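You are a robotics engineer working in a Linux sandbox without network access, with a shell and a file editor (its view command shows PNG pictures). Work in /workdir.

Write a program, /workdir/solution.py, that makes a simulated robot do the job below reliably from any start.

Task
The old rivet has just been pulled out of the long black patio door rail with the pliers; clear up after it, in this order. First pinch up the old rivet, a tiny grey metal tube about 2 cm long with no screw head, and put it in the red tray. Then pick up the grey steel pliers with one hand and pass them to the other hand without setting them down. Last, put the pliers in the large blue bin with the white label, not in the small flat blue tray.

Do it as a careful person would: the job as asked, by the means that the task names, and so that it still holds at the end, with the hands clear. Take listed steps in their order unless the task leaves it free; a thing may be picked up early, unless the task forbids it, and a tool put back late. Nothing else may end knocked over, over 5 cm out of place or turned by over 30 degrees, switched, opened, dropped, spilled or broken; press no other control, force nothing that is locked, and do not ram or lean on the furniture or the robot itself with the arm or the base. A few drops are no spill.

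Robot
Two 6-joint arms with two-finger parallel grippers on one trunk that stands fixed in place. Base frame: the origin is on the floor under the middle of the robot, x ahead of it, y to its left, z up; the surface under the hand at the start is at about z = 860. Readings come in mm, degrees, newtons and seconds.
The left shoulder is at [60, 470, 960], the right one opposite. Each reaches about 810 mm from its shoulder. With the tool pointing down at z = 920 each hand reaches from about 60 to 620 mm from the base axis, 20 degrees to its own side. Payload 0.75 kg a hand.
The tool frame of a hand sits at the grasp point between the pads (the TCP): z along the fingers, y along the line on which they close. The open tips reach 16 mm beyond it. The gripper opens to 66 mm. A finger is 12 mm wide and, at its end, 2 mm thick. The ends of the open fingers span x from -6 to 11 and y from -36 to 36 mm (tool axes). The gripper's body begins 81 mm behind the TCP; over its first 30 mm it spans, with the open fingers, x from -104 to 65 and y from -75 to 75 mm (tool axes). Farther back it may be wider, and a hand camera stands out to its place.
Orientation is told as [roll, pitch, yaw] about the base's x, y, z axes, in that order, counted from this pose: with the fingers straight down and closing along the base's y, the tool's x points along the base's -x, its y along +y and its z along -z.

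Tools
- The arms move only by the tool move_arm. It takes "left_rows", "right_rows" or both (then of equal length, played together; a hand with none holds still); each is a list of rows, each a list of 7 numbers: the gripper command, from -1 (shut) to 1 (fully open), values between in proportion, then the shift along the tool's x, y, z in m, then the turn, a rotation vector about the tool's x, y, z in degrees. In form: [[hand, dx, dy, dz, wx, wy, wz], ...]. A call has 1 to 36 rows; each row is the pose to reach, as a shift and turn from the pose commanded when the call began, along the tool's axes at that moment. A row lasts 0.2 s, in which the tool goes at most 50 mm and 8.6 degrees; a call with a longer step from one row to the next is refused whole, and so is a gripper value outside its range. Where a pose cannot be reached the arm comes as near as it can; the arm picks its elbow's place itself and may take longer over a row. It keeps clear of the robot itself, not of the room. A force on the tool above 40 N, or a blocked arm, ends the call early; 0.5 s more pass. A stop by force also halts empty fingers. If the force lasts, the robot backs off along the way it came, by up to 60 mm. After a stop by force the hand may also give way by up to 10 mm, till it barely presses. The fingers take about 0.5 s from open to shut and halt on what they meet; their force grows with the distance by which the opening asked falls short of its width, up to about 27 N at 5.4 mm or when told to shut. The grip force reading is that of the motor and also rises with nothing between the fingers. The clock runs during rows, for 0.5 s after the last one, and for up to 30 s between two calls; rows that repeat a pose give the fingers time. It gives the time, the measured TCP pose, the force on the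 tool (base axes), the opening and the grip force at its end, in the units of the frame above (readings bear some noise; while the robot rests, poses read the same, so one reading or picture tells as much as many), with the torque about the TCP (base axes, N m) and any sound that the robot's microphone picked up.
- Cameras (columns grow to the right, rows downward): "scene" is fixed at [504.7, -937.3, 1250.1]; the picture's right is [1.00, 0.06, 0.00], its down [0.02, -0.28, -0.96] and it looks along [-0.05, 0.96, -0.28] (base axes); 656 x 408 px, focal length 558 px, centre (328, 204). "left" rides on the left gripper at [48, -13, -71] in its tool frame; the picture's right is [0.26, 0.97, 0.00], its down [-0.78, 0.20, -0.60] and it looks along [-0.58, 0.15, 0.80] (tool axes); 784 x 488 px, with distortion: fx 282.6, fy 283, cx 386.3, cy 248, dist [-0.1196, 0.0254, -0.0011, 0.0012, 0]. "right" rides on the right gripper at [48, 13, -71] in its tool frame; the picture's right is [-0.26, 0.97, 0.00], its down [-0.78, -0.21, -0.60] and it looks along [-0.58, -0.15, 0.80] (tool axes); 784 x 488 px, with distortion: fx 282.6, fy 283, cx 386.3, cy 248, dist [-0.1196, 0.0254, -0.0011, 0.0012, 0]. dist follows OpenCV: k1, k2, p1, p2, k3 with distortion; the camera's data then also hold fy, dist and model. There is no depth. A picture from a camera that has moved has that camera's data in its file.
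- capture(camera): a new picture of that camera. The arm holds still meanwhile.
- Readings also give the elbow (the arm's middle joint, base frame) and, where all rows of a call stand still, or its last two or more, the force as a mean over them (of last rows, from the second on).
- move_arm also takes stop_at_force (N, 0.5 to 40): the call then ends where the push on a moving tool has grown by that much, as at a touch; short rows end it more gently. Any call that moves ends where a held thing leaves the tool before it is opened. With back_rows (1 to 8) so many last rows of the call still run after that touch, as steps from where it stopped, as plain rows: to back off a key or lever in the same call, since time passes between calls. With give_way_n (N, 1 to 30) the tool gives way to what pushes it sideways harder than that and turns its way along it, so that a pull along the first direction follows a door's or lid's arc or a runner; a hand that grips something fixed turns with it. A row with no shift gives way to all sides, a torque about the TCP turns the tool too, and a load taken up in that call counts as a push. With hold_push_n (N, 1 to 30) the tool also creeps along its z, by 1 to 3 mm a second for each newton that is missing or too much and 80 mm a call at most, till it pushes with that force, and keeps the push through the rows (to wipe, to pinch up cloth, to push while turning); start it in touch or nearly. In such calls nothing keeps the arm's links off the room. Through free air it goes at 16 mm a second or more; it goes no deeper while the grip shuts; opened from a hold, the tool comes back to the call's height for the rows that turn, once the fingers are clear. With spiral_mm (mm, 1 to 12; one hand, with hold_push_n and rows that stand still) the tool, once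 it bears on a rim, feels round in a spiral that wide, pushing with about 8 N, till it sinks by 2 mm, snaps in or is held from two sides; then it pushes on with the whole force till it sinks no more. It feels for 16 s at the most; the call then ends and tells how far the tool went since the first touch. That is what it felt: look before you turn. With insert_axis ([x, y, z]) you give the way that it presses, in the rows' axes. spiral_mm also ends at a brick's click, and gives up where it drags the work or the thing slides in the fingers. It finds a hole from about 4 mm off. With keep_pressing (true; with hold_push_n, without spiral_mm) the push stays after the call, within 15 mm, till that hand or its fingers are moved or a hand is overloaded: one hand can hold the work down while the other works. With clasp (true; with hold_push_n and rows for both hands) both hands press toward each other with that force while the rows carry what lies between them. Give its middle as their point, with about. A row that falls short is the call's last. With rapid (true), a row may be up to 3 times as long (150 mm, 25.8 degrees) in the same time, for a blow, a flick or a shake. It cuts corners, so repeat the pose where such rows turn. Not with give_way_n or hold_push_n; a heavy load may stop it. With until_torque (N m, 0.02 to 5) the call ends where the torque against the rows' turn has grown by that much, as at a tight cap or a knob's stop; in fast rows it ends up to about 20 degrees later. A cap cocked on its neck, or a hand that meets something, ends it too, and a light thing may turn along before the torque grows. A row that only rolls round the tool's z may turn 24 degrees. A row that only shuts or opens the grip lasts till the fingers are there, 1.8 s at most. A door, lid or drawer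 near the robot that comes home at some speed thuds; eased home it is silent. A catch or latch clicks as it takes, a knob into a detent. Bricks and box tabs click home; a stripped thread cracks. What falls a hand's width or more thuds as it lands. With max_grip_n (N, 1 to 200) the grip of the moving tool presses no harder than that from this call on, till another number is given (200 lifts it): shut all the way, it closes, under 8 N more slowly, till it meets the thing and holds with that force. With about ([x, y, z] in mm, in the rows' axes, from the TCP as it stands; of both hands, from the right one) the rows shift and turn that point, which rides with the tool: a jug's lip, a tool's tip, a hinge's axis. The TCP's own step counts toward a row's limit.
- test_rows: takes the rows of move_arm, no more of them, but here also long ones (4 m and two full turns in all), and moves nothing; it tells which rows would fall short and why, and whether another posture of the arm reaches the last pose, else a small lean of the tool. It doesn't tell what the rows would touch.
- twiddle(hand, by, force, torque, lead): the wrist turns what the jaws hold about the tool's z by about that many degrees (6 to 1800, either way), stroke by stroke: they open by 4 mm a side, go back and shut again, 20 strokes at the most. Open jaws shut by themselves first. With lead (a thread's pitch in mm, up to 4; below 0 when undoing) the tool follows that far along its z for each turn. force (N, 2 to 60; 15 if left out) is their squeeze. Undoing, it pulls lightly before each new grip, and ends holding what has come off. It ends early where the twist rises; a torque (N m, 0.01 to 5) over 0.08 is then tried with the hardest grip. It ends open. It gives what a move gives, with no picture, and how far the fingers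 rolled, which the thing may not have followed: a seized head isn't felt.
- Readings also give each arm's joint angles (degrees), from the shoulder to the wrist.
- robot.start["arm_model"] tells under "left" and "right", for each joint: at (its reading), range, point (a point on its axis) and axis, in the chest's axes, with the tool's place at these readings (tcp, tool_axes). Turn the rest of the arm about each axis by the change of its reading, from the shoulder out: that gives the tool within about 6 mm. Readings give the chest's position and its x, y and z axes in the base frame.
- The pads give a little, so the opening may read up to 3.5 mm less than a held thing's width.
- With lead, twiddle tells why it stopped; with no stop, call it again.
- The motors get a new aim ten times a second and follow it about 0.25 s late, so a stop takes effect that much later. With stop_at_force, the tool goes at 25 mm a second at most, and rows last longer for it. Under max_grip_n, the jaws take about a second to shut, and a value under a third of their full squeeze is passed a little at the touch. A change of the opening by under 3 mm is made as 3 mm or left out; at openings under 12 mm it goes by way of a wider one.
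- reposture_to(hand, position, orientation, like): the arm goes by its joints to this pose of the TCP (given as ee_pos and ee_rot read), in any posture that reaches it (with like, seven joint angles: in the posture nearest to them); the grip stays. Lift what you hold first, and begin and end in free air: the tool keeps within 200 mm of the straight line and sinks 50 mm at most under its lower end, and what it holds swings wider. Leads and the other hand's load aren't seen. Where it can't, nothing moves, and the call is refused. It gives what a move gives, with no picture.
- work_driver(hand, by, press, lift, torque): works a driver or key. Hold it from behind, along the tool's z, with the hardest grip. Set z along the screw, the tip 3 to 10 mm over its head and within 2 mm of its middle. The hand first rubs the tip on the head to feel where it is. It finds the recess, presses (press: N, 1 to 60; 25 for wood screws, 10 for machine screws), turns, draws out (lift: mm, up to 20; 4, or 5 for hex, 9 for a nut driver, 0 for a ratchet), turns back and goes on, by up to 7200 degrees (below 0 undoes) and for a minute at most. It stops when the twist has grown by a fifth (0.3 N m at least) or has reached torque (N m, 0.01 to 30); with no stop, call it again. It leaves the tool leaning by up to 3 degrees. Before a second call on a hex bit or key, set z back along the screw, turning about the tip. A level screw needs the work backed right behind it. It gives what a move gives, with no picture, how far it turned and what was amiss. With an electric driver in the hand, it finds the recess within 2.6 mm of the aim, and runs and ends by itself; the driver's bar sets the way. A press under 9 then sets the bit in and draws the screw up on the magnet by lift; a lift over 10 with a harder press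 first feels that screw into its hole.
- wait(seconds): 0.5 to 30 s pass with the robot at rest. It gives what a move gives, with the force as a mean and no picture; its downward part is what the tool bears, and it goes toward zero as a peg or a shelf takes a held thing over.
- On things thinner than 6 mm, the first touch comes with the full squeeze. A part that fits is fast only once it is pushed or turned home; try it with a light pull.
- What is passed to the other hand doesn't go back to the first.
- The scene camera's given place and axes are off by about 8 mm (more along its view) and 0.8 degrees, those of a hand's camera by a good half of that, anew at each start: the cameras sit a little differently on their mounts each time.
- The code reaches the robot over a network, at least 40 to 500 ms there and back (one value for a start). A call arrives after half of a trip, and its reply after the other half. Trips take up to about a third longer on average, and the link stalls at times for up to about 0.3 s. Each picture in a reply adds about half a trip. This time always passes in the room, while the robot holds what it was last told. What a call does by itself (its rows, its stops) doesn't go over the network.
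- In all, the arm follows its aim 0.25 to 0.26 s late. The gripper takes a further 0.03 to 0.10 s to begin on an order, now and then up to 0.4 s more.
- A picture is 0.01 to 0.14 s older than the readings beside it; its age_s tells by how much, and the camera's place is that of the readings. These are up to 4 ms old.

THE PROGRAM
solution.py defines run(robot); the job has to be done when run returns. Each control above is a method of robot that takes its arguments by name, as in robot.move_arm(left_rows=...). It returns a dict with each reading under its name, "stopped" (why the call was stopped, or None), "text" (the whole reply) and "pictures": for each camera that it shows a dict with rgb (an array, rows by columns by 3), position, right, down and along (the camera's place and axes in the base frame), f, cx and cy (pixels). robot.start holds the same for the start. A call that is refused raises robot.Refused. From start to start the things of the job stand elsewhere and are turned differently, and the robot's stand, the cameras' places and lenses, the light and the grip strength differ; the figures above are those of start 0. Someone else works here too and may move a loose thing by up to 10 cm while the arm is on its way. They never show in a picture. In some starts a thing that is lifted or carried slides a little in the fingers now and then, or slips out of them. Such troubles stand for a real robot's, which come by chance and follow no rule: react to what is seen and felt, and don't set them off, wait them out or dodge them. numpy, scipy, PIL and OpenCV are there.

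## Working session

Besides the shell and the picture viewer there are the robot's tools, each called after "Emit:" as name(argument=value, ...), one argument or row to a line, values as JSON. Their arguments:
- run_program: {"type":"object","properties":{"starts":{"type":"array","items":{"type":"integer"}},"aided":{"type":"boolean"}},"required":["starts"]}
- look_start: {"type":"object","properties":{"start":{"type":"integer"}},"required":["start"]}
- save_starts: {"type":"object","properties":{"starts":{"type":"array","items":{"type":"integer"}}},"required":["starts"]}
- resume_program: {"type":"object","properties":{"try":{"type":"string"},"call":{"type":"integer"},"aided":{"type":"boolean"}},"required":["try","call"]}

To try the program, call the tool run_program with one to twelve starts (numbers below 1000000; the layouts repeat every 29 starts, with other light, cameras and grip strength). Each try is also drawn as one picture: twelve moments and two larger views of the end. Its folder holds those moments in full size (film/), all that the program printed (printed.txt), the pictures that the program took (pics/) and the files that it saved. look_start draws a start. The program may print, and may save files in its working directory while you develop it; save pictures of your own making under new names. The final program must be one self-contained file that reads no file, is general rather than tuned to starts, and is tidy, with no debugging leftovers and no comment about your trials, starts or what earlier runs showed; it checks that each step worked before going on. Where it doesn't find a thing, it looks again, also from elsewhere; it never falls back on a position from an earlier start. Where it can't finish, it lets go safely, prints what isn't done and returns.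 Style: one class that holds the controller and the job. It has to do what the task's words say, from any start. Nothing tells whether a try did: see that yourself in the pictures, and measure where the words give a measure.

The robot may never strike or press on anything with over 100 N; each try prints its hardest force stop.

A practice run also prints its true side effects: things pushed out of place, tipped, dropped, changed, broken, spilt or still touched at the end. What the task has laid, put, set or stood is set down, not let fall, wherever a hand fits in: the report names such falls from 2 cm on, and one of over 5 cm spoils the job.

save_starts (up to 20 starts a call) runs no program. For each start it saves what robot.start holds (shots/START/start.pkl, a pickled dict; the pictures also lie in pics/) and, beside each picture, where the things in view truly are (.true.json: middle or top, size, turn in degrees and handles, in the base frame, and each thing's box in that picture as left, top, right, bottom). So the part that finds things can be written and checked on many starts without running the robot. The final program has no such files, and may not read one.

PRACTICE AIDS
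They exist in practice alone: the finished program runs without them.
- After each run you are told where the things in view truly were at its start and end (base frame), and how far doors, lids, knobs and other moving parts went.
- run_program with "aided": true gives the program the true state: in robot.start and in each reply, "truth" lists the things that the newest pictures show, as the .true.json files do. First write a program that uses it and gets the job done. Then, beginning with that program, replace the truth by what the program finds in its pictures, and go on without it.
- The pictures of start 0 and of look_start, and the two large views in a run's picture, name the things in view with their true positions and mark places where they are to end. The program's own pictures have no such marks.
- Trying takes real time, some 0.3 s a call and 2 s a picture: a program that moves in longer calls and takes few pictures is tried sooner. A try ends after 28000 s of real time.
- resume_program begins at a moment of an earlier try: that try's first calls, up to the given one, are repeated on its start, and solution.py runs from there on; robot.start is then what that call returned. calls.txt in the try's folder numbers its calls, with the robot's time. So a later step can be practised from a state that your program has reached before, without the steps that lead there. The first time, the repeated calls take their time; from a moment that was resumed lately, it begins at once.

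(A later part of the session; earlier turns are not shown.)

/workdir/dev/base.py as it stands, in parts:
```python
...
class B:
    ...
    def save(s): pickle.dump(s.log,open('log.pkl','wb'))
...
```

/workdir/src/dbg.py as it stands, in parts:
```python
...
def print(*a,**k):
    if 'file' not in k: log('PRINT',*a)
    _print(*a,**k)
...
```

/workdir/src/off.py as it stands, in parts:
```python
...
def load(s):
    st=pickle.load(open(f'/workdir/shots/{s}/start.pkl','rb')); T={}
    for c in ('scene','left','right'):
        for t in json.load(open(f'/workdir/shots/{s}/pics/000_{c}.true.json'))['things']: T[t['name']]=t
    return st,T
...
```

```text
truly, at the end (base frame, mm): old hollow rivet middle [386.0, -186.0, 866.0], turned -48.0 degrees; red scrap tray middle [385.0, -186.0, 875.0], turned 76.0 degrees; slip-joint pliers middle [488.0, 28.0, 869.0], turned 145.0 degrees; blue roller bin middle [492.0, 36.0, 890.0], turned 92.0 degrees; direction switch middle [319.0, -406.0, 885.0], slid to 14.0 (shut 0.0, open 14.0); torque collar middle [352.0, -356.0, 885.0], turned to 80.0 degrees (shut 0.0, open 240.0); driver chuck middle [353.0, -328.0, 885.0], turned to -0.0 degrees (shut 0.0, open 360.0); cordless driver middle [399.0, -420.0, 885.0], turned 86.0 degrees; driver trigger middle [389.0, -394.0, 885.0], slid to -0.0 (shut 0.0, open 8.0); deck board offcut middle [388.0, 334.0, 872.0], turned -90.0 degrees; orange front battery latch middle [493.0, -398.0, 885.0], turned to -0.0 degrees (shut 0.0, open 7.0); orange-latched battery middle [483.0, -426.0, 885.0], turned 86.0 degrees; patio door rail middle [379.0, 570.0, 898.0], turned -90.0 degrees; orange rear battery latch middle [489.0, -454.0, 885.0], turned to -0.0 degrees (shut 0.0, open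 7.0)
truly, parts that move: worn wheel at the rail's vice end turns from 0 (shut) to 360 (open) degrees: 0 at the start, 0 to 0 on the way, 0 at the end; driver chuck turns from 0 (shut) to 360 (open) degrees: -0 at the start, -0 to -0 on the way, -0 at the end; torque collar turns from 0 (shut) to 240 (open) degrees: 80 at the start, 80 to 80 on the way, 80 at the end; driver trigger slides from 0 (shut) to 8 (open) mm: -0 at the start, -0 to -0 on the way, -0 at the end; direction switch slides from 0 (shut) to 14 (open) mm: 14 at the start, 14 to 14 on the way, 14 at the end; pliers handle turns from 0 (shut) to 26 (open) degrees: 11 at the start, -0 to 11 on the way, 0 at the end; orange rear battery latch turns from 0 (shut) to 7 (open) degrees: -0 at the start, -0 to -0 on the way, -0 at the end; nylon roller wheel turns from 0 (shut) to 360 (open) degrees: -0 at the start, -0 to -0 on the way, -0 at the end
Done: put the rivet in the red tray
Done: pass the pliers to the other hand
Done: put the pliers in the blue bin
Done: take the hands clear

start 77351: the program ran to its end; ended at 239 s after 93 calls; force stops 0; side effects: none; picture: runs/028_start77351/film.png
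truly, at the start (base frame, mm): old hollow rivet middle [420.0, 120.0, 862.0], turned -90.0 degrees; red scrap tray middle [483.0, -87.0, 875.0], turned -100.0 degrees; slip-joint pliers middle [704.0, -181.0, 866.0], turned -161.0 degrees; blue roller bin middle [607.0, 204.0, 890.0], turned 86.0 degrees; old slotted screw middle [429.0, 304.0, 898.0], turned 0.0 degrees; driver chuck middle [403.0, -179.0, 885.0], turned to -0.0 degrees (shut 0.0, open 360.0); torque collar middle [401.0, -206.0, 885.0], turned to 80.0 degrees (shut 0.0, open 240.0); worn door roller middle [419.0, 342.0, 896.0], turned -91.0 degrees; worn wheel at the rail's vice end middle [410.0, 363.0, 897.0], turned to 0.0 degrees (shut 0.0, open 360.0); driver trigger middle [439.0, -244.0, 885.0], slid to -0.0 (shut 0.0, open 8.0); cordless driver middle [449.0, -270.0, 885.0], turned 86.0 degrees; orange front battery latch middle [543.0, -248.0, 885.0], turned to -0.0 degrees (shut 0.0, open 7.0); orange-latched battery middle [533.0, -276.0, 885.0], turned 86.0 degrees; deck board offcut middle [438.0, 484.0, 872.0], turned -90.0 degrees
truly, at the end (base frame, mm): old hollow rivet middle [484.0, -86.0, 866.0], turned -143.0 degrees; red scrap tray middle [483.0, -88.0, 875.0], turned -100.0 degrees; slip-joint pliers middle [603.0, 196.0, 869.0], turned 139.0 degrees; blue roller bin middle [607.0, 204.0, 890.0], turned 86.0 degrees; direction switch middle [369.0, -256.0, 885.0], slid to 14.0 (shut 0.0, open 14.0); cordless driver middle [449.0, -270.0, 885.0], turned 86.0 degrees; torque collar middle [401.0, -206.0, 885.0], turned to 80.0 degrees (shut 0.0, open 240.0); driver trigger middle [439.0, -244.0, 885.0], slid to -0.0 (shut 0.0, open 8.0); driver chuck middle [403.0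, -179.0, 885.0], turned to -0.0 degrees (shut 0.0, open 360.0); deck board offcut middle [438.0, 484.0, 872.0], turned -90.0 degrees; orange rear battery latch middle [539.0, -304.0, 885.0], turned to -0.0 degrees (shut 0.0, open 7.0); orange-latched battery middle [533.0, -276.0, 885.0], turned 86.0 degrees; orange front battery latch middle [543.0, -248.0, 885.0], turned to -0.0 degrees (shut 0.0, open 7.0); pliers handle middle [606.0, 214.0, 871.0], turned to -0.0 degrees (shut 0.0, open 26.0)
truly, parts that move: driver chuck turns from 0 (shut) to 360 (open) degrees: -0 at the start, -0 to -0 on the way, -0 at the end; torque collar turns from 0 (shut) to 240 (open) degrees: 80 at the start, 80 to 80 on the way, 80 at the end; worn wheel at the rail's vice end turns from 0 (shut) to 360 (open) degrees: 0 at the start, 0 to 0 on the way, 0 at the end; driver trigger slides from 0 (shut) to 8 (open) mm: -0 at the start, -0 to -0 on the way, -0 at the end; orange front battery latch turns from 0 (shut) to 7 (open) degrees: -0 at the start, -0 to -0 on the way, -0 at the end; nylon roller wheel turns from 0 (shut) to 360 (open) degrees: -0 at the start, -0 to -0 on the way, -0 at the end; steel roller wheel turns from 0 (shut) to 360 (open) degrees: -0 at the start, -0 to -0 on the way, -0 at the end; pliers handle turns from 0 (shut) to 26 (open) degrees: 11 at the start, -0 to 26 on the way, -0 at the end
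Done: put the rivet in the red tray
Done: pass the pliers to the other hand
Done: put the pliers in the blue bin
Done: take the hands clear

start 250914: the program ran to its end; ended at 215 s after 75 calls; force stops 1, the hardest at 40 N; side effects: none; picture: runs/028_start250914/film.png
truly, at the start (base frame, mm): old hollow rivet middle [370.0, -80.0, 862.0], turned -90.0 degrees; red scrap tray middle [406.0, -191.0, 875.0], turned 65.0 degrees; slip-joint pliers middle [588.0, -222.0, 866.0], turned 77.0 degrees; blue roller bin middle [542.0, 21.0, 890.0], turned 96.0 degrees; old slotted screw middle [379.0, 104.0, 898.0], turned 0.0 degrees; worn door roller middle [369.0, 142.0, 896.0], turned -91.0 degrees; worn wheel at the rail's vice end middle [359.0, 163.0, 897.0], turned to 0.0 degrees (shut 0.0, open 360.0); driver chuck middle [353.0, -378.0, 885.0], turned to -0.0 degrees (shut 0.0, open 360.0); torque collar middle [352.0, -406.0, 885.0], turned to 80.0 degrees (shut 0.0, open 240.0); deck board offcut middle [388.0, 284.0, 872.0], turned -90.0 degrees; direction switch middle [319.0, -456.0, 885.0], slid to 14.0 (shut 0.0, open 14.0); driver trigger middle [389.0, -444.0, 885.0], slid to -0.0 (shut 0.0, open 8.0); pliers handle middle [567.0, -205.0, 864.0], turned to 11.0 degrees (shut 0.0, open 26.0); cordless driver middle [399.0, -470.0, 885.0], turned 86.0 degrees; orange front battery latch middle [493.0, -448.0, 885.0], turned to -0.0 degrees (shut 0.0, open 7.0); orange-latched battery middle [483.0, -476.0, 885.0], turned 86.0 degrees
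truly, at the end (base frame, mm): old hollow rivet middle [404.0, -189.0, 866.0], turned 133.0 degrees; red scrap tray middle [406.0, -191.0, 875.0], turned 65.0 degrees; slip-joint pliers middle [533.0, 20.0, 869.0], turned 150.0 degrees; blue roller bin middle [542.0, 21.0, 890.0], turned 96.0 degrees; driver chuck middle [353.0, -378.0, 885.0], turned to -0.0 degrees (shut 0.0, open 360.0); torque collar middle [352.0, -406.0, 885.0], turned to 80.0 degrees (shut 0.0, open 240.0); direction switch middle [319.0, -456.0, 885.0], slid to 14.0 (shut 0.0, open 14.0); driver trigger middle [389.0, -444.0, 885.0], slid to -0.0 (shut 0.0, open 8.0); cordless driver middle [399.0, -470.0, 885.0], turned 86.0 degrees; deck board offcut middle [388.0, 284.0, 872.0], turned -90.0 degrees; patio door rail middle [379.0, 520.0, 898.0], turned -90.0 degrees; orange front battery latch middle [493.0, -448.0, 885.0], turned to -0.0 degrees (shut 0.0, open 7.0); orange-latched battery middle [483.0, -476.0, 885.0], turned 86.0 degrees
truly, parts that move: worn wheel at the rail's vice end turns from 0 (shut) to 360 (open) degrees: 0 at the start, 0 to 0 on the way, 0 at the end; driver chuck turns from 0 (shut) to 360 (open) degrees: -0 at the start, -0 to -0 on the way, -0 at the end; torque collar turns from 0 (shut) to 240 (open) degrees: 80 at the start, 80 to 80 on the way, 80 at the end; direction switch slides from 0 (shut) to 14 (open) mm: 14 at the start, 14 to 14 on the way, 14 at the end; driver trigger slides from 0 (shut) to 8 (open) mm: -0 at the start, -0 to -0 on the way, -0 at the end; pliers handle turns from 0 (shut) to 26 (open) degrees: 11 at the start, -0 to 26 on the way, 0 at the end; orange front battery latch turns from 0 (shut) to 7 (open) degrees: -0 at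 the start, -0 to -0 on the way, -0 at the end; nylon roller wheel turns from 0 (shut) to 360 (open) degrees: -0 at the start, -0 to -0 on the way, -0 at the end
Done: put the rivet in the red tray
Done: pass the pliers to the other hand
Done: put the pliers in the blue bin
Done: take the hands clear

start 503377: the program ran to its end; ended at 219 s after 74 calls; force stops 0; side effects: none; picture: runs/028_start503377/film.png
truly, at the start (base frame, mm): old hollow rivet middle [370.0, -80.0, 862.0], turned -90.0 degrees; red scrap tray middle [434.0, -241.0, 875.0], turned -86.0 degrees; slip-joint pliers middle [610.0, -312.0, 866.0], turned -154.0 degrees; blue roller bin middle [541.0, 82.0, 890.0], turned 92.0 degrees; old slotted screw middle [379.0, 104.0, 898.0], turned 0.0 degrees; worn door roller middle [369.0, 142.0, 896.0], turned -91.0 degrees; worn wheel at the rail's vice end middle [359.0, 163.0, 897.0], turned to 0.0 degrees (shut 0.0, open 360.0); driver chuck middle [353.0, -378.0, 885.0], turned to -0.0 degrees (shut 0.0, open 360.0); torque collar middle [352.0, -406.0, 885.0], turned to 80.0 degrees (shut 0.0, open 240.0); deck board offcut middle [388.0, 284.0, 872.0], turned -90.0 degrees; direction switch middle [319.0, -456.0, 885.0], slid to 14.0 (shut 0.0, open 14.0); driver trigger middle [389.0, -444.0, 885.0], slid to -0.0 (shut 0.0, open 8.0); cordless driver middle [399.0, -470.0, 885.0], turned 86.0 degrees; orange front battery latch middle [493.0, -448.0, 885.0], turned to -0.0 degrees (shut 0.0, open 7.0); orange-latched battery middle [483.0, -476.0, 885.0], turned 86.0 degrees
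truly, at the end (base frame, mm): old hollow rivet middle [435.0, -240.0, 866.0], turned -60.0 degrees; red scrap tray middle [434.0, -241.0, 875.0], turned -86.0 degrees; slip-joint pliers middle [531.0, 81.0, 869.0], turned 146.0 degrees; blue roller bin middle [541.0, 82.0, 890.0], turned 92.0 degrees; driver chuck middle [353.0, -378.0, 885.0], turned to -0.0 degrees (shut 0.0, open 360.0); torque collar middle [352.0, -406.0, 885.0], turned to 80.0 degrees (shut 0.0, open 240.0); direction switch middle [319.0, -456.0, 885.0], slid to 14.0 (shut 0.0, open 14.0); driver trigger middle [389.0, -444.0, 885.0], slid to -0.0 (shut 0.0, open 8.0); cordless driver middle [399.0, -470.0, 885.0], turned 86.0 degrees; deck board offcut middle [388.0, 284.0, 872.0], turned -90.0 degrees; patio door rail middle [379.0, 520.0, 898.0], turned -90.0 degrees; orange front battery latch middle [493.0, -448.0, 885.0], turned to -0.0 degrees (shut 0.0, open 7.0); orange-latched battery middle [483.0, -476.0, 885.0], turned 86.0 degrees; pliers handle middle [532.0, 99.0, 871.0], turned to 0.0 degrees (shut 0.0, open 26.0)
truly, parts that move: worn wheel at the rail's vice end turns from 0 (shut) to 360 (open) degrees: 0 at the start, 0 to 0 on the way, 0 at the end; driver chuck turns from 0 (shut) to 360 (open) degrees: -0 at the start, -0 to -0 on the way, -0 at the end; torque collar turns from 0 (shut) to 240 (open) degrees: 80 at the start, 80 to 80 on the way, 80 at the end; direction switch slides from 0 (shut) to 14 (open) mm: 14 at the start, 14 to 14 on the way, 14 at the end; driver trigger slides from 0 (shut) to 8 (open) mm: -0 at the start, -0 to -0 on the way, -0 at the end; orange front battery latch turns from 0 (shut) to 7 (open) degrees: -0 at the start, -0 to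 -0 on the way, -0 at the end; pliers handle turns from 0 (shut) to 26 (open) degrees: 11 at the start, -0 to 26 on the way, 0 at the end; nylon roller wheel turns from 0 (shut) to 360 (open) degrees: -0 at the start, -0 to -0 on the way, -0 at the end
Done: put the rivet in the red tray
Done: pass the pliers to the other hand
Done: put the pliers in the blue bin
Done: take the hands clear

start 731206: the program ran to its end; ended at 217 s after 78 calls; force stops 0; side effects: none; picture: runs/028_start731206/film.png
truly, at the start (base frame, mm): old hollow rivet middle [370.0, -30.0, 862.0], turned -90.0 degrees; red scrap tray middle [428.0, -235.0, 875.0], turned 95.0 degrees; slip-joint pliers middle [610.0, -294.0, 866.0], turned -165.0 degrees; blue roller bin middle [510.0, -7.0, 890.0], turned 151.0 degrees; driver chuck middle [353.0, -328.0, 885.0], turned to -0.0 degrees (shut 0.0, open 360.0); old slotted screw middle [379.0, 154.0, 898.0], turned 0.0 degrees; torque collar middle [352.0, -356.0, 885.0], turned to 80.0 degrees (shut 0.0, open 240.0); worn door roller middle [369.0, 192.0, 896.0], turned -91.0 degrees; worn wheel at the rail's vice end middle [359.0, 213.0, 897.0], turned to 0.0 degrees (shut 0.0, open 360.0); driver trigger middle [389.0, -394.0, 885.0], slid to -0.0 (shut 0.0, open 8.0); direction switch middle [319.0, -406.0, 885.0], slid to 14.0 (shut 0.0, open 14.0); cordless driver middle [399.0, -420.0, 885.0], turned 86.0 degrees; orange front battery latch middle [493.0, -398.0, 885.0], turned to -0.0 degrees (shut 0.0, open 7.0); orange-latched battery middle [483.0, -426.0, 885.0], turned 86.0 degrees; orange rear battery latch middle [489.0, -454.0, 885.0], turned to -0.0 degrees (shut 0.0, open 7.0); deck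 board offcut middle [388.0, 334.0, 872.0], turned -90.0 degrees
truly, at the end (base frame, mm): old hollow rivet middle [426.0, -236.0, 866.0], turned 120.0 degrees; red scrap tray middle [428.0, -235.0, 875.0], turned 95.0 degrees; slip-joint pliers middle [503.0, 2.0, 869.0], turned 99.0 degrees; blue roller bin middle [510.0, -7.0, 890.0], turned 151.0 degrees; direction switch middle [319.0, -406.0, 885.0], slid to 14.0 (shut 0.0, open 14.0); torque collar middle [352.0, -356.0, 885.0], turned to 80.0 degrees (shut 0.0, open 240.0); driver chuck middle [353.0, -328.0, 885.0], turned to -0.0 degrees (shut 0.0, open 360.0); cordless driver middle [399.0, -420.0, 885.0], turned 86.0 degrees; driver trigger middle [389.0, -394.0, 885.0], slid to -0.0 (shut 0.0, open 8.0); deck board offcut middle [388.0, 334.0, 872.0], turned -90.0 degrees; orange front battery latch middle [493.0, -398.0, 885.0], turned to -0.0 degrees (shut 0.0, open 7.0); patio door rail middle [379.0, 570.0, 898.0], turned -90.0 degrees; orange-latched battery middle [483.0, -426.0, 885.0], turned 86.0 degrees; orange rear battery latch middle [489.0, -454.0, 885.0], turned to -0.0 degrees (shut 0.0, open 7.0)
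truly, parts that move: driver chuck turns from 0 (shut) to 360 (open) degrees: -0 at the start, -0 to -0 on the way, -0 at the end; torque collar turns from 0 (shut) to 240 (open) degrees: 80 at the start, 80 to 80 on the way, 80 at the end; worn wheel at the rail's vice end turns from 0 (shut) to 360 (open) degrees: 0 at the start, 0 to 0 on the way, 0 at the end; driver trigger slides from 0 (shut) to 8 (open) mm: -0 at the start, -0 to -0 on the way, -0 at the end; direction switch slides from 0 (shut) to 14 (open) mm: 14 at the start, 14 to 14 on the way, 14 at the end; orange front battery latch turns from 0 (shut) to 7 (open) degrees: -0 at the start, -0 to -0 on the way, -0 at the end; orange rear battery latch turns from 0 (shut) to 7 (open) degrees: -0 at the start, -0 to -0 on the way, -0 at the end; nylon roller wheel turns from 0 (shut) to 360 (open) degrees: -0 at the start, -0 to -0 on the way, -0 at the end
Done: put the rivet in the red tray
Done: pass the pliers to the other hand
Done: put the pliers in the blue bin
Done: take the hands clear

start 998123: the program ran to its end; ended at 231 s after 79 calls; force stops 0; side effects: none; picture: runs/028_start998123/film.png
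truly, at the start (base frame, mm): old hollow rivet middle [370.0, -80.0, 862.0], turned -90.0 degrees; red scrap tray middle [512.0, -291.0, 875.0], turned -138.0 degrees; slip-joint pliers middle [656.0, -268.0, 866.0], turned -88.0 degrees; blue roller bin middle [546.0, 18.0, 890.0], turned 0.0 degrees; old slotted screw middle [379.0, 104.0, 898.0], turned 0.0 degrees; worn door roller middle [369.0, 142.0, 896.0], turned -91.0 degrees; driver chuck middle [353.0, -378.0, 885.0], turned to -0.0 degrees (shut 0.0, open 360.0); worn wheel at the rail's vice end middle [359.0, 163.0, 897.0], turned to 0.0 degrees (shut 0.0, open 360.0); torque collar middle [352.0, -406.0, 885.0], turned to 80.0 degrees (shut 0.0, open 240.0); driver trigger middle [389.0, -444.0, 885.0], slid to -0.0 (shut 0.0, open 8.0); direction switch middle [319.0, -456.0, 885.0], slid to 14.0 (shut 0.0, open 14.0); cordless driver middle [399.0, -470.0, 885.0], turned 86.0 degrees; orange front battery latch middle [493.0, -448.0, 885.0], turned to -0.0 degrees (shut 0.0, open 7.0); orange-latched battery middle [483.0, -476.0, 885.0], turned 86.0 degrees; deck board offcut middle [388.0, 284.0, 872.0], turned -90.0 degrees; pliers handle middle [680.0, -279.0, 864.0], turned to 11.0 degrees (shut 0.0, open 26.0)
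truly, at the end (base frame, mm): old hollow rivet middle [510.0, -291.0, 866.0], turned -67.0 degrees; red scrap tray middle [512.0, -291.0, 875.0], turned -138.0 degrees; slip-joint pliers middle [537.0, 19.0, 869.0], turned 125.0 degrees; blue roller bin middle [546.0, 18.0, 890.0], turned 0.0 degrees; driver chuck middle [353.0, -378.0, 885.0], turned to -0.0 degrees (shut 0.0, open 360.0); torque collar middle [352.0, -406.0, 885.0], turned to 80.0 degrees (shut 0.0, open 240.0); direction switch middle [319.0, -456.0, 885.0], slid to 14.0 (shut 0.0, open 14.0); driver trigger middle [389.0, -444.0, 885.0], slid to -0.0 (shut 0.0, open 8.0); cordless driver middle [399.0, -470.0, 885.0], turned 86.0 degrees; patio door rail middle [379.0, 520.0, 898.0], turned -90.0 degrees; orange front battery latch middle [493.0, -448.0, 885.0], turned to -0.0 degrees (shut 0.0, open 7.0); orange-latched battery middle [483.0, -476.0, 885.0], turned 86.0 degrees
truly, parts that move: driver chuck turns from 0 (shut) to 360 (open) degrees: -0 at the start, -0 to -0 on the way, -0 at the end; worn wheel at the rail's vice end turns from 0 (shut) to 360 (open) degrees: 0 at the start, 0 to 0 on the way, 0 at the end; torque collar turns from 0 (shut) to 240 (open) degrees: 80 at the start, 80 to 80 on the way, 80 at the end; driver trigger slides from 0 (shut) to 8 (open) mm: -0 at the start, -0 to -0 on the way, -0 at the end; direction switch slides from 0 (shut) to 14 (open) mm: 14 at the start, 14 to 14 on the way, 14 at the end; orange front battery latch turns from 0 (shut) to 7 (open) degrees: -0 at the start, -0 to -0 on the way, -0 at the end; pliers handle turns from 0 (shut) to 26 (open) degrees: 11 at the start, -0 to 11 on the way, 0 at the end; nylon roller wheel turns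 from 0 (shut) to 360 (open) degrees: -0 at the start, -0 to -0 on the way, -0 at the end
Done: put the rivet in the red tray
Done: pass the pliers to the other hand
Done: put the pliers in the blue bin
Done: take the hands clear
```

```bash
cd /workdir/runs; python3 - <<'E'
from PIL import Image, ImageDraw
import glob, json, hashlib
runs=sorted(glob.glob('027_*')+glob.glob('028_*'))
print({hashlib.md5(open(r+'/solution.py','rb').read()).hexdigest() for r in runs}, hashlib.md5(open('/workdir/solution.py','rb').read()).hexdigest())
W,H=261,163
m=Image.new('RGB',(6*W,8*H))
for k,r in enumerate(runs):
    fs=[f for f in sorted(glob.glob(r+'/pics/*.json')) if '000_' not in f]
    level=[i for i,f in enumerate(fs) if abs(json.load(open(f))['along'][2])<0.72 and json.load(open(f))['position'][2]>1000 and abs(json.load(open(f))['along'][1])>0.5]
    i=level[-1]
    print(r,fs[i].split('/')[-1],fs[i+1].split('/')[-1],level[-1]-level[0]+1,open(r+'/printed.txt').read().count('Trying'))
    for j in (0,1):
        im=Image.open(fs[i+j][:-4]+'png').resize((W,H)); ImageDraw.Draw(im).text((3,3),r[9:]+' '+fs[i+j].split('/')[-1][:-5],fill='yellow')
        m.paste(im,((k%3*2+j)*W,k//3*H))
m.save('/workdir/src/m.png')
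E
```

```text
{'eacc65af0a34fe3f2d0d63a990d9de53'} eacc65af0a34fe3f2d0d63a990d9de53Traceback (most recent call last):
  File "<stdin>", line 11, in <module>
IndexError: list index out of range
```

View /workdir/src/m.png

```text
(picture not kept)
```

```bash
cd /workdir/runs; python3 - <<'E'
import glob, json, numpy as np
for f in sorted(glob.glob('027_start215/pics/*.json'))[-11:]:
    j=json.load(open(f)); print(f.split('/')[-1],np.round(j['position']),np.round(j['along'],2))
E
```

```text
044_right.json [ 653. -381. 1069.] [-0.17  0.18 -0.97]
046_right.json [ 673. -390. 1018.] [-0.18  0.2  -0.96]
049_right.json [ 696. -390.  975.] [-0.17  0.19 -0.97]
065_left.json [ 457.  149. 1003.] [ 0.17 -0.6   0.78]
069_left.json [ 462.  105. 1034.] [ 0.15 -0.67  0.73]
071_left.json [ 462.   81. 1042.] [ 0.15 -0.68  0.72]
073_left.json [ 462.   61. 1045.] [ 0.16 -0.68  0.72]
084_left.json [ 475.  104. 1057.] [ 0.87 -0.37 -0.33]
086_left.json [ 473.  103. 1044.] [ 0.86 -0.35 -0.38]
088_left.json [ 478.  104. 1011.] [ 0.84 -0.33 -0.43]
098_right.json [ 422.  -47. 1019.] [ 0.76  0.54 -0.35]
```

```bash
cd /workdir/runs; python3 - <<'E'
from PIL import Image, ImageDraw
import glob, json
runs=sorted(glob.glob('027_*')+glob.glob('028_*'))
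W,H=261,163
m=Image.new('RGB',(6*W,8*H))
for k,r in enumerate(runs):
    fs=[f for f in sorted(glob.glob(r+'/pics/*.json')) if '/000_' not in f]
    up=[i for i,f in enumerate(fs) if json.load(open(f))['along'][2]>0.2]
    i=up[-1]
    print(r[9:],fs[i].split('/')[-1][:-5],fs[i+1].split('/')[-1][:-5],len(up),open(r+'/printed.txt').read().count('Trying'),end=' | ')
    for j in (0,1):
        im=Image.open(fs[i+j][:-4]+'png').resize((W,H)); ImageDraw.Draw(im).text((3,3),r[9:]+' '+fs[i+j].split('/')[-1][:-5],fill='yellow')
        m.paste(im,((k%3*2+j)*W,k//3*H))
m.save('/workdir/src/passes.png')
E
```

```text
215 073_left 084_left 4 0 | 216 075_left 084_left 4 0 | 217 074_left 084_left 4 0 | 218 070_left 079_left 4 0 | 219 105_left 114_left 4 0 | 220 107_left 115_left 4 0 | 221 076_left 087_left 4 0 | 222 098_left 107_left 4 0 | 223 069_left 080_left 4 0 | 224 074_left 090_left 4 0 | 225 069_left 080_left 4 0 | 226 073_left 082_left 4 0 | 18230 069_left 080_left 4 0 | 227 086_left 096_left 4 0 | 228 073_left 083_left 4 0 | 229 074_left 086_left 4 0 | 230 073_left 082_left 4 0 | 231 075_left 084_left 4 0 | 250914 072_left 082_left 4 0 | 4417 075_left 086_left 4 0 | 503377 073_left 084_left 4 0 | 731206 077_left 086_left 4 0 | 77351 096_left 106_left 4 0 | 998123 073_left 084_left 4 0 | 
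```

View /workdir/src/passes.png

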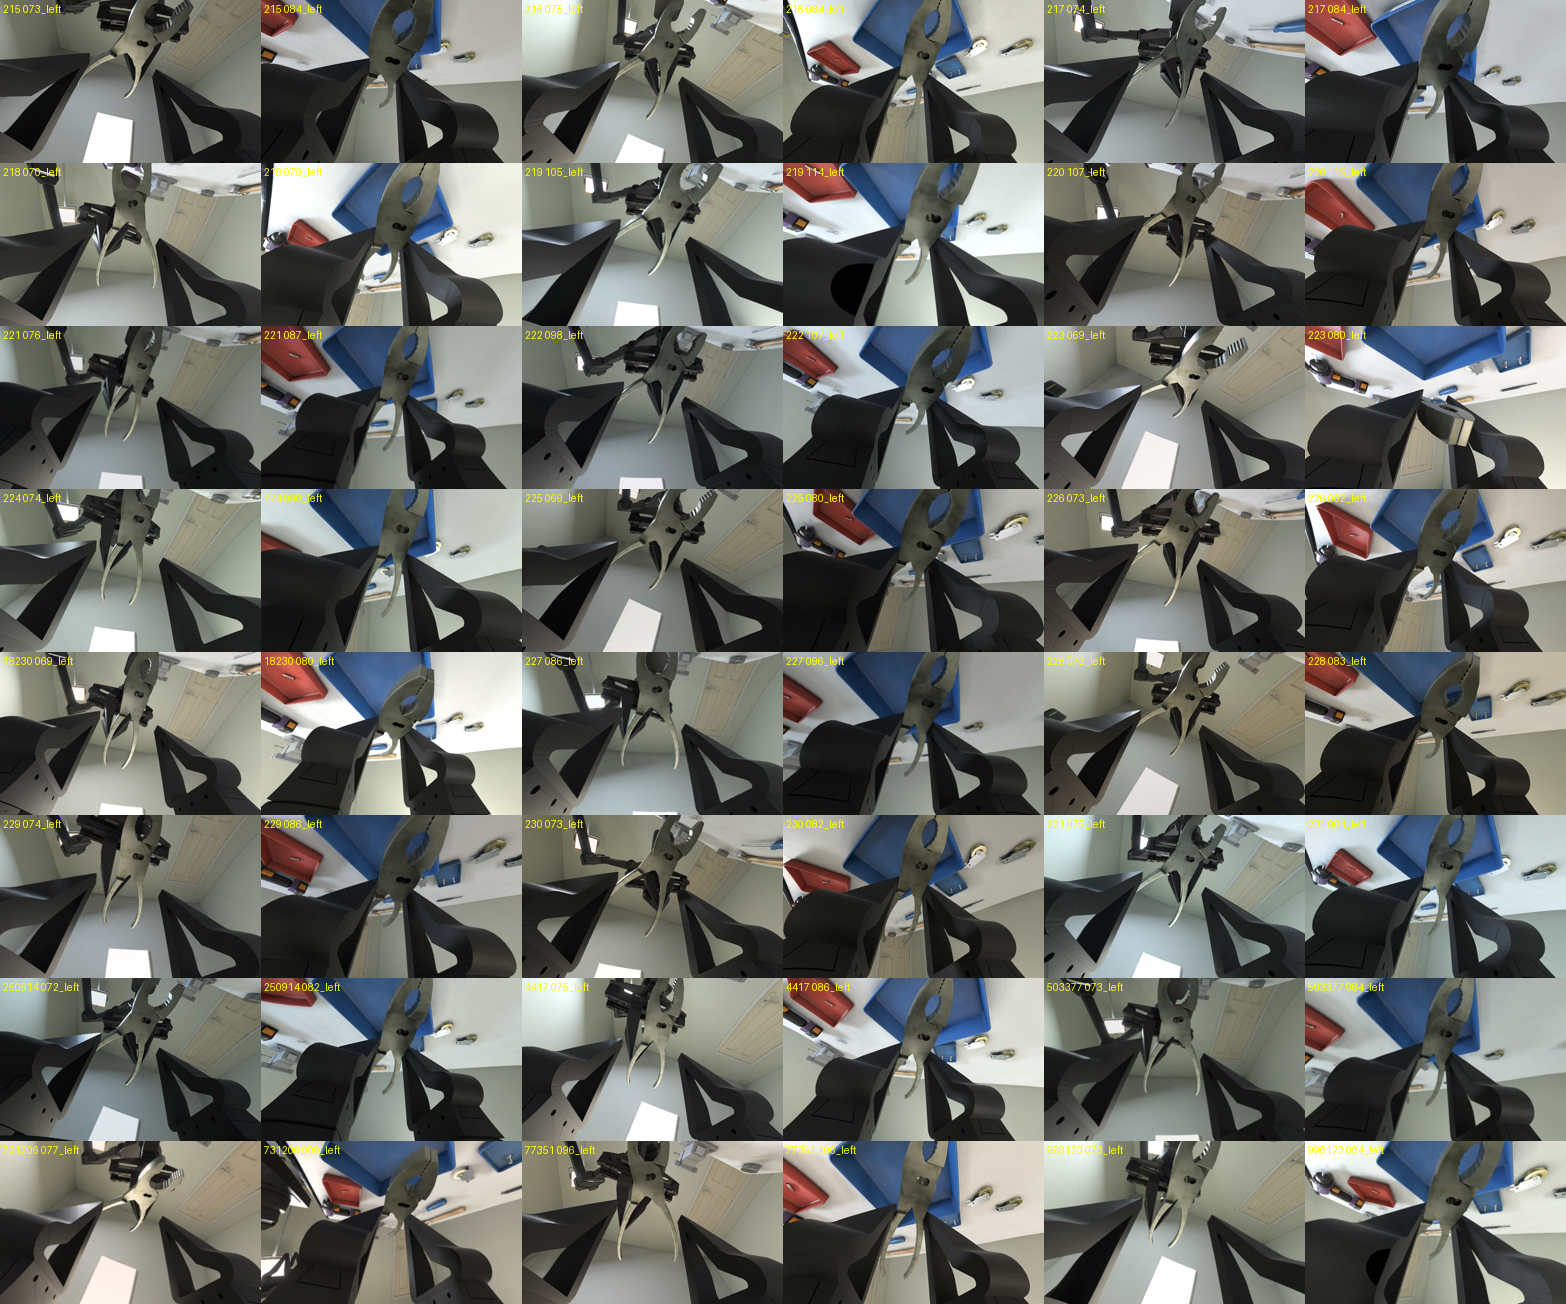

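```bash
cd /workdir/runs; ls 027_start223/pics | grep png | tail -12; ls 027_start223/film; tail -32 027_start223/calls.txt | tr '\n' ';'; python3 - <<'E'
from PIL import Image, ImageDraw
import glob
r='027_start223'
fs=sorted(glob.glob(r+'/pics/*.png'))[-9:]+sorted(glob.glob(r+'/film/*'))[-3:]
W,H=392,244
m=Image.new('RGB',(4*W,3*H))
for k,f in enumerate(fs):
    im=Image.open(f).resize((W,H)); ImageDraw.Draw(im).text((3,3),f.split('/')[-1],fill='yellow'); m.paste(im,(k%4*W,k//4*H))
m.save('/workdir/src/m223.png')
E
```

```text
065_left.png
067_left.png
069_left.png
080_left.png
082_left.png
084_left.png
088_left.png
092_left.png
094_left.png
096_left.png
099_left.png
108_right.png
00_0s.png
01_18s.png
02_39s.png
03_53s.png
04_67s.png
05_87s.png
06_111s.png
07_130s.png
08_152s.png
09_170s.png
10_210s.png
11_226s.png
55 139.8 s move_arm;56 141.3 s move_arm;57 144.3 s move_arm;58 151.7 s move_arm;59 159.4 s move_arm;60 160.2 s move_arm;61 160.2 s capture;62 163.6 s move_arm;63 163.6 s capture;64 167.3 s move_arm;65 167.4 s capture;66 170.5 s move_arm;67 178.1 s move_arm;68 178.1 s capture;69 186.7 s move_arm;70 187.9 s move_arm;71 188.0 s capture;72 190.7 s move_arm;73 190.7 s capture;74 193.9 s move_arm;75 194.0 s capture;76 197.3 s move_arm;77 197.3 s capture;78 200.4 s move_arm;79 203.6 s move_arm;80 205.0 s move_arm;81 206.5 s move_arm;82 209.5 s move_arm;83 214.1 s move_arm;84 218.4 s move_arm;85 218.5 s capture;86 226.0 s move_arm;
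```

View /workdir/src/m223.png

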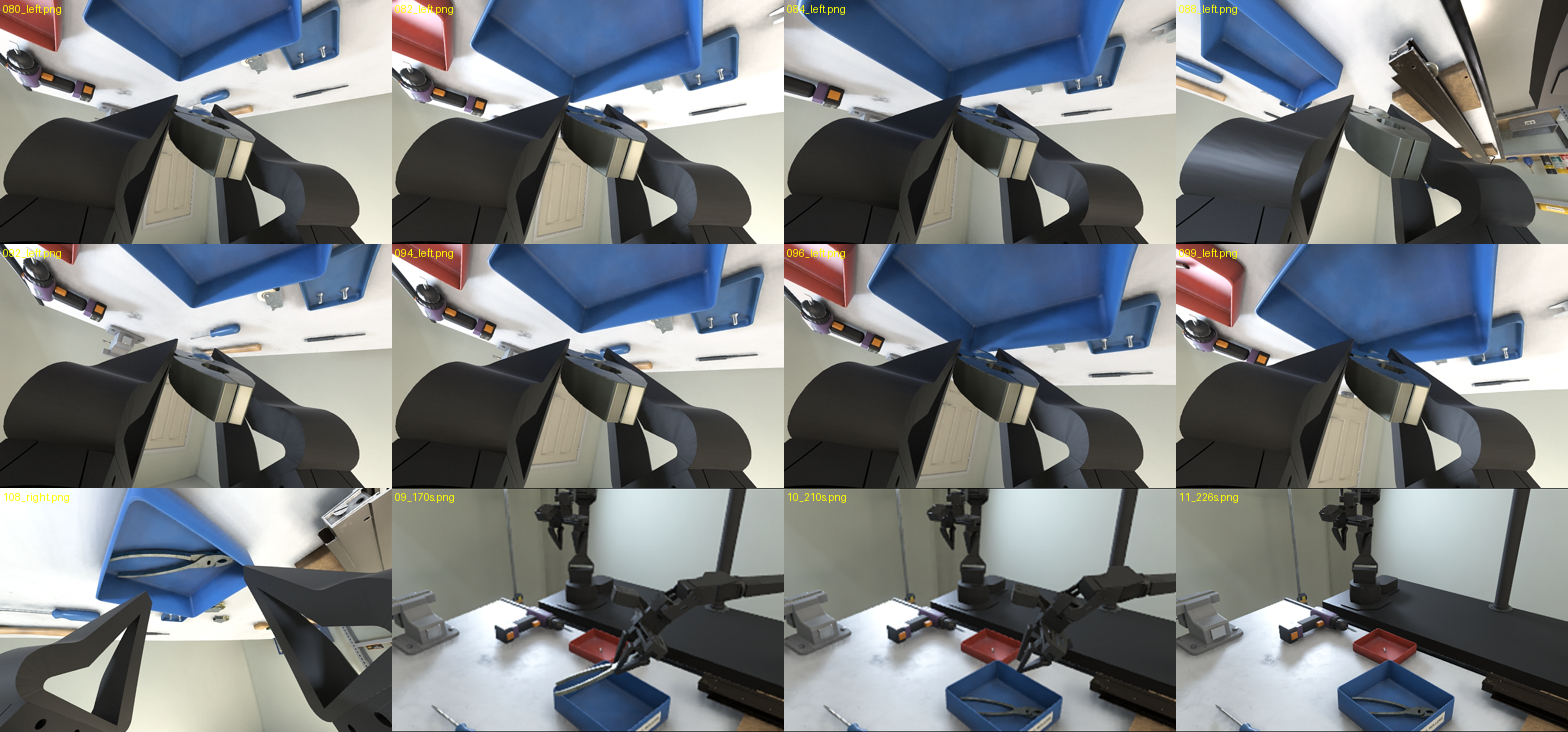

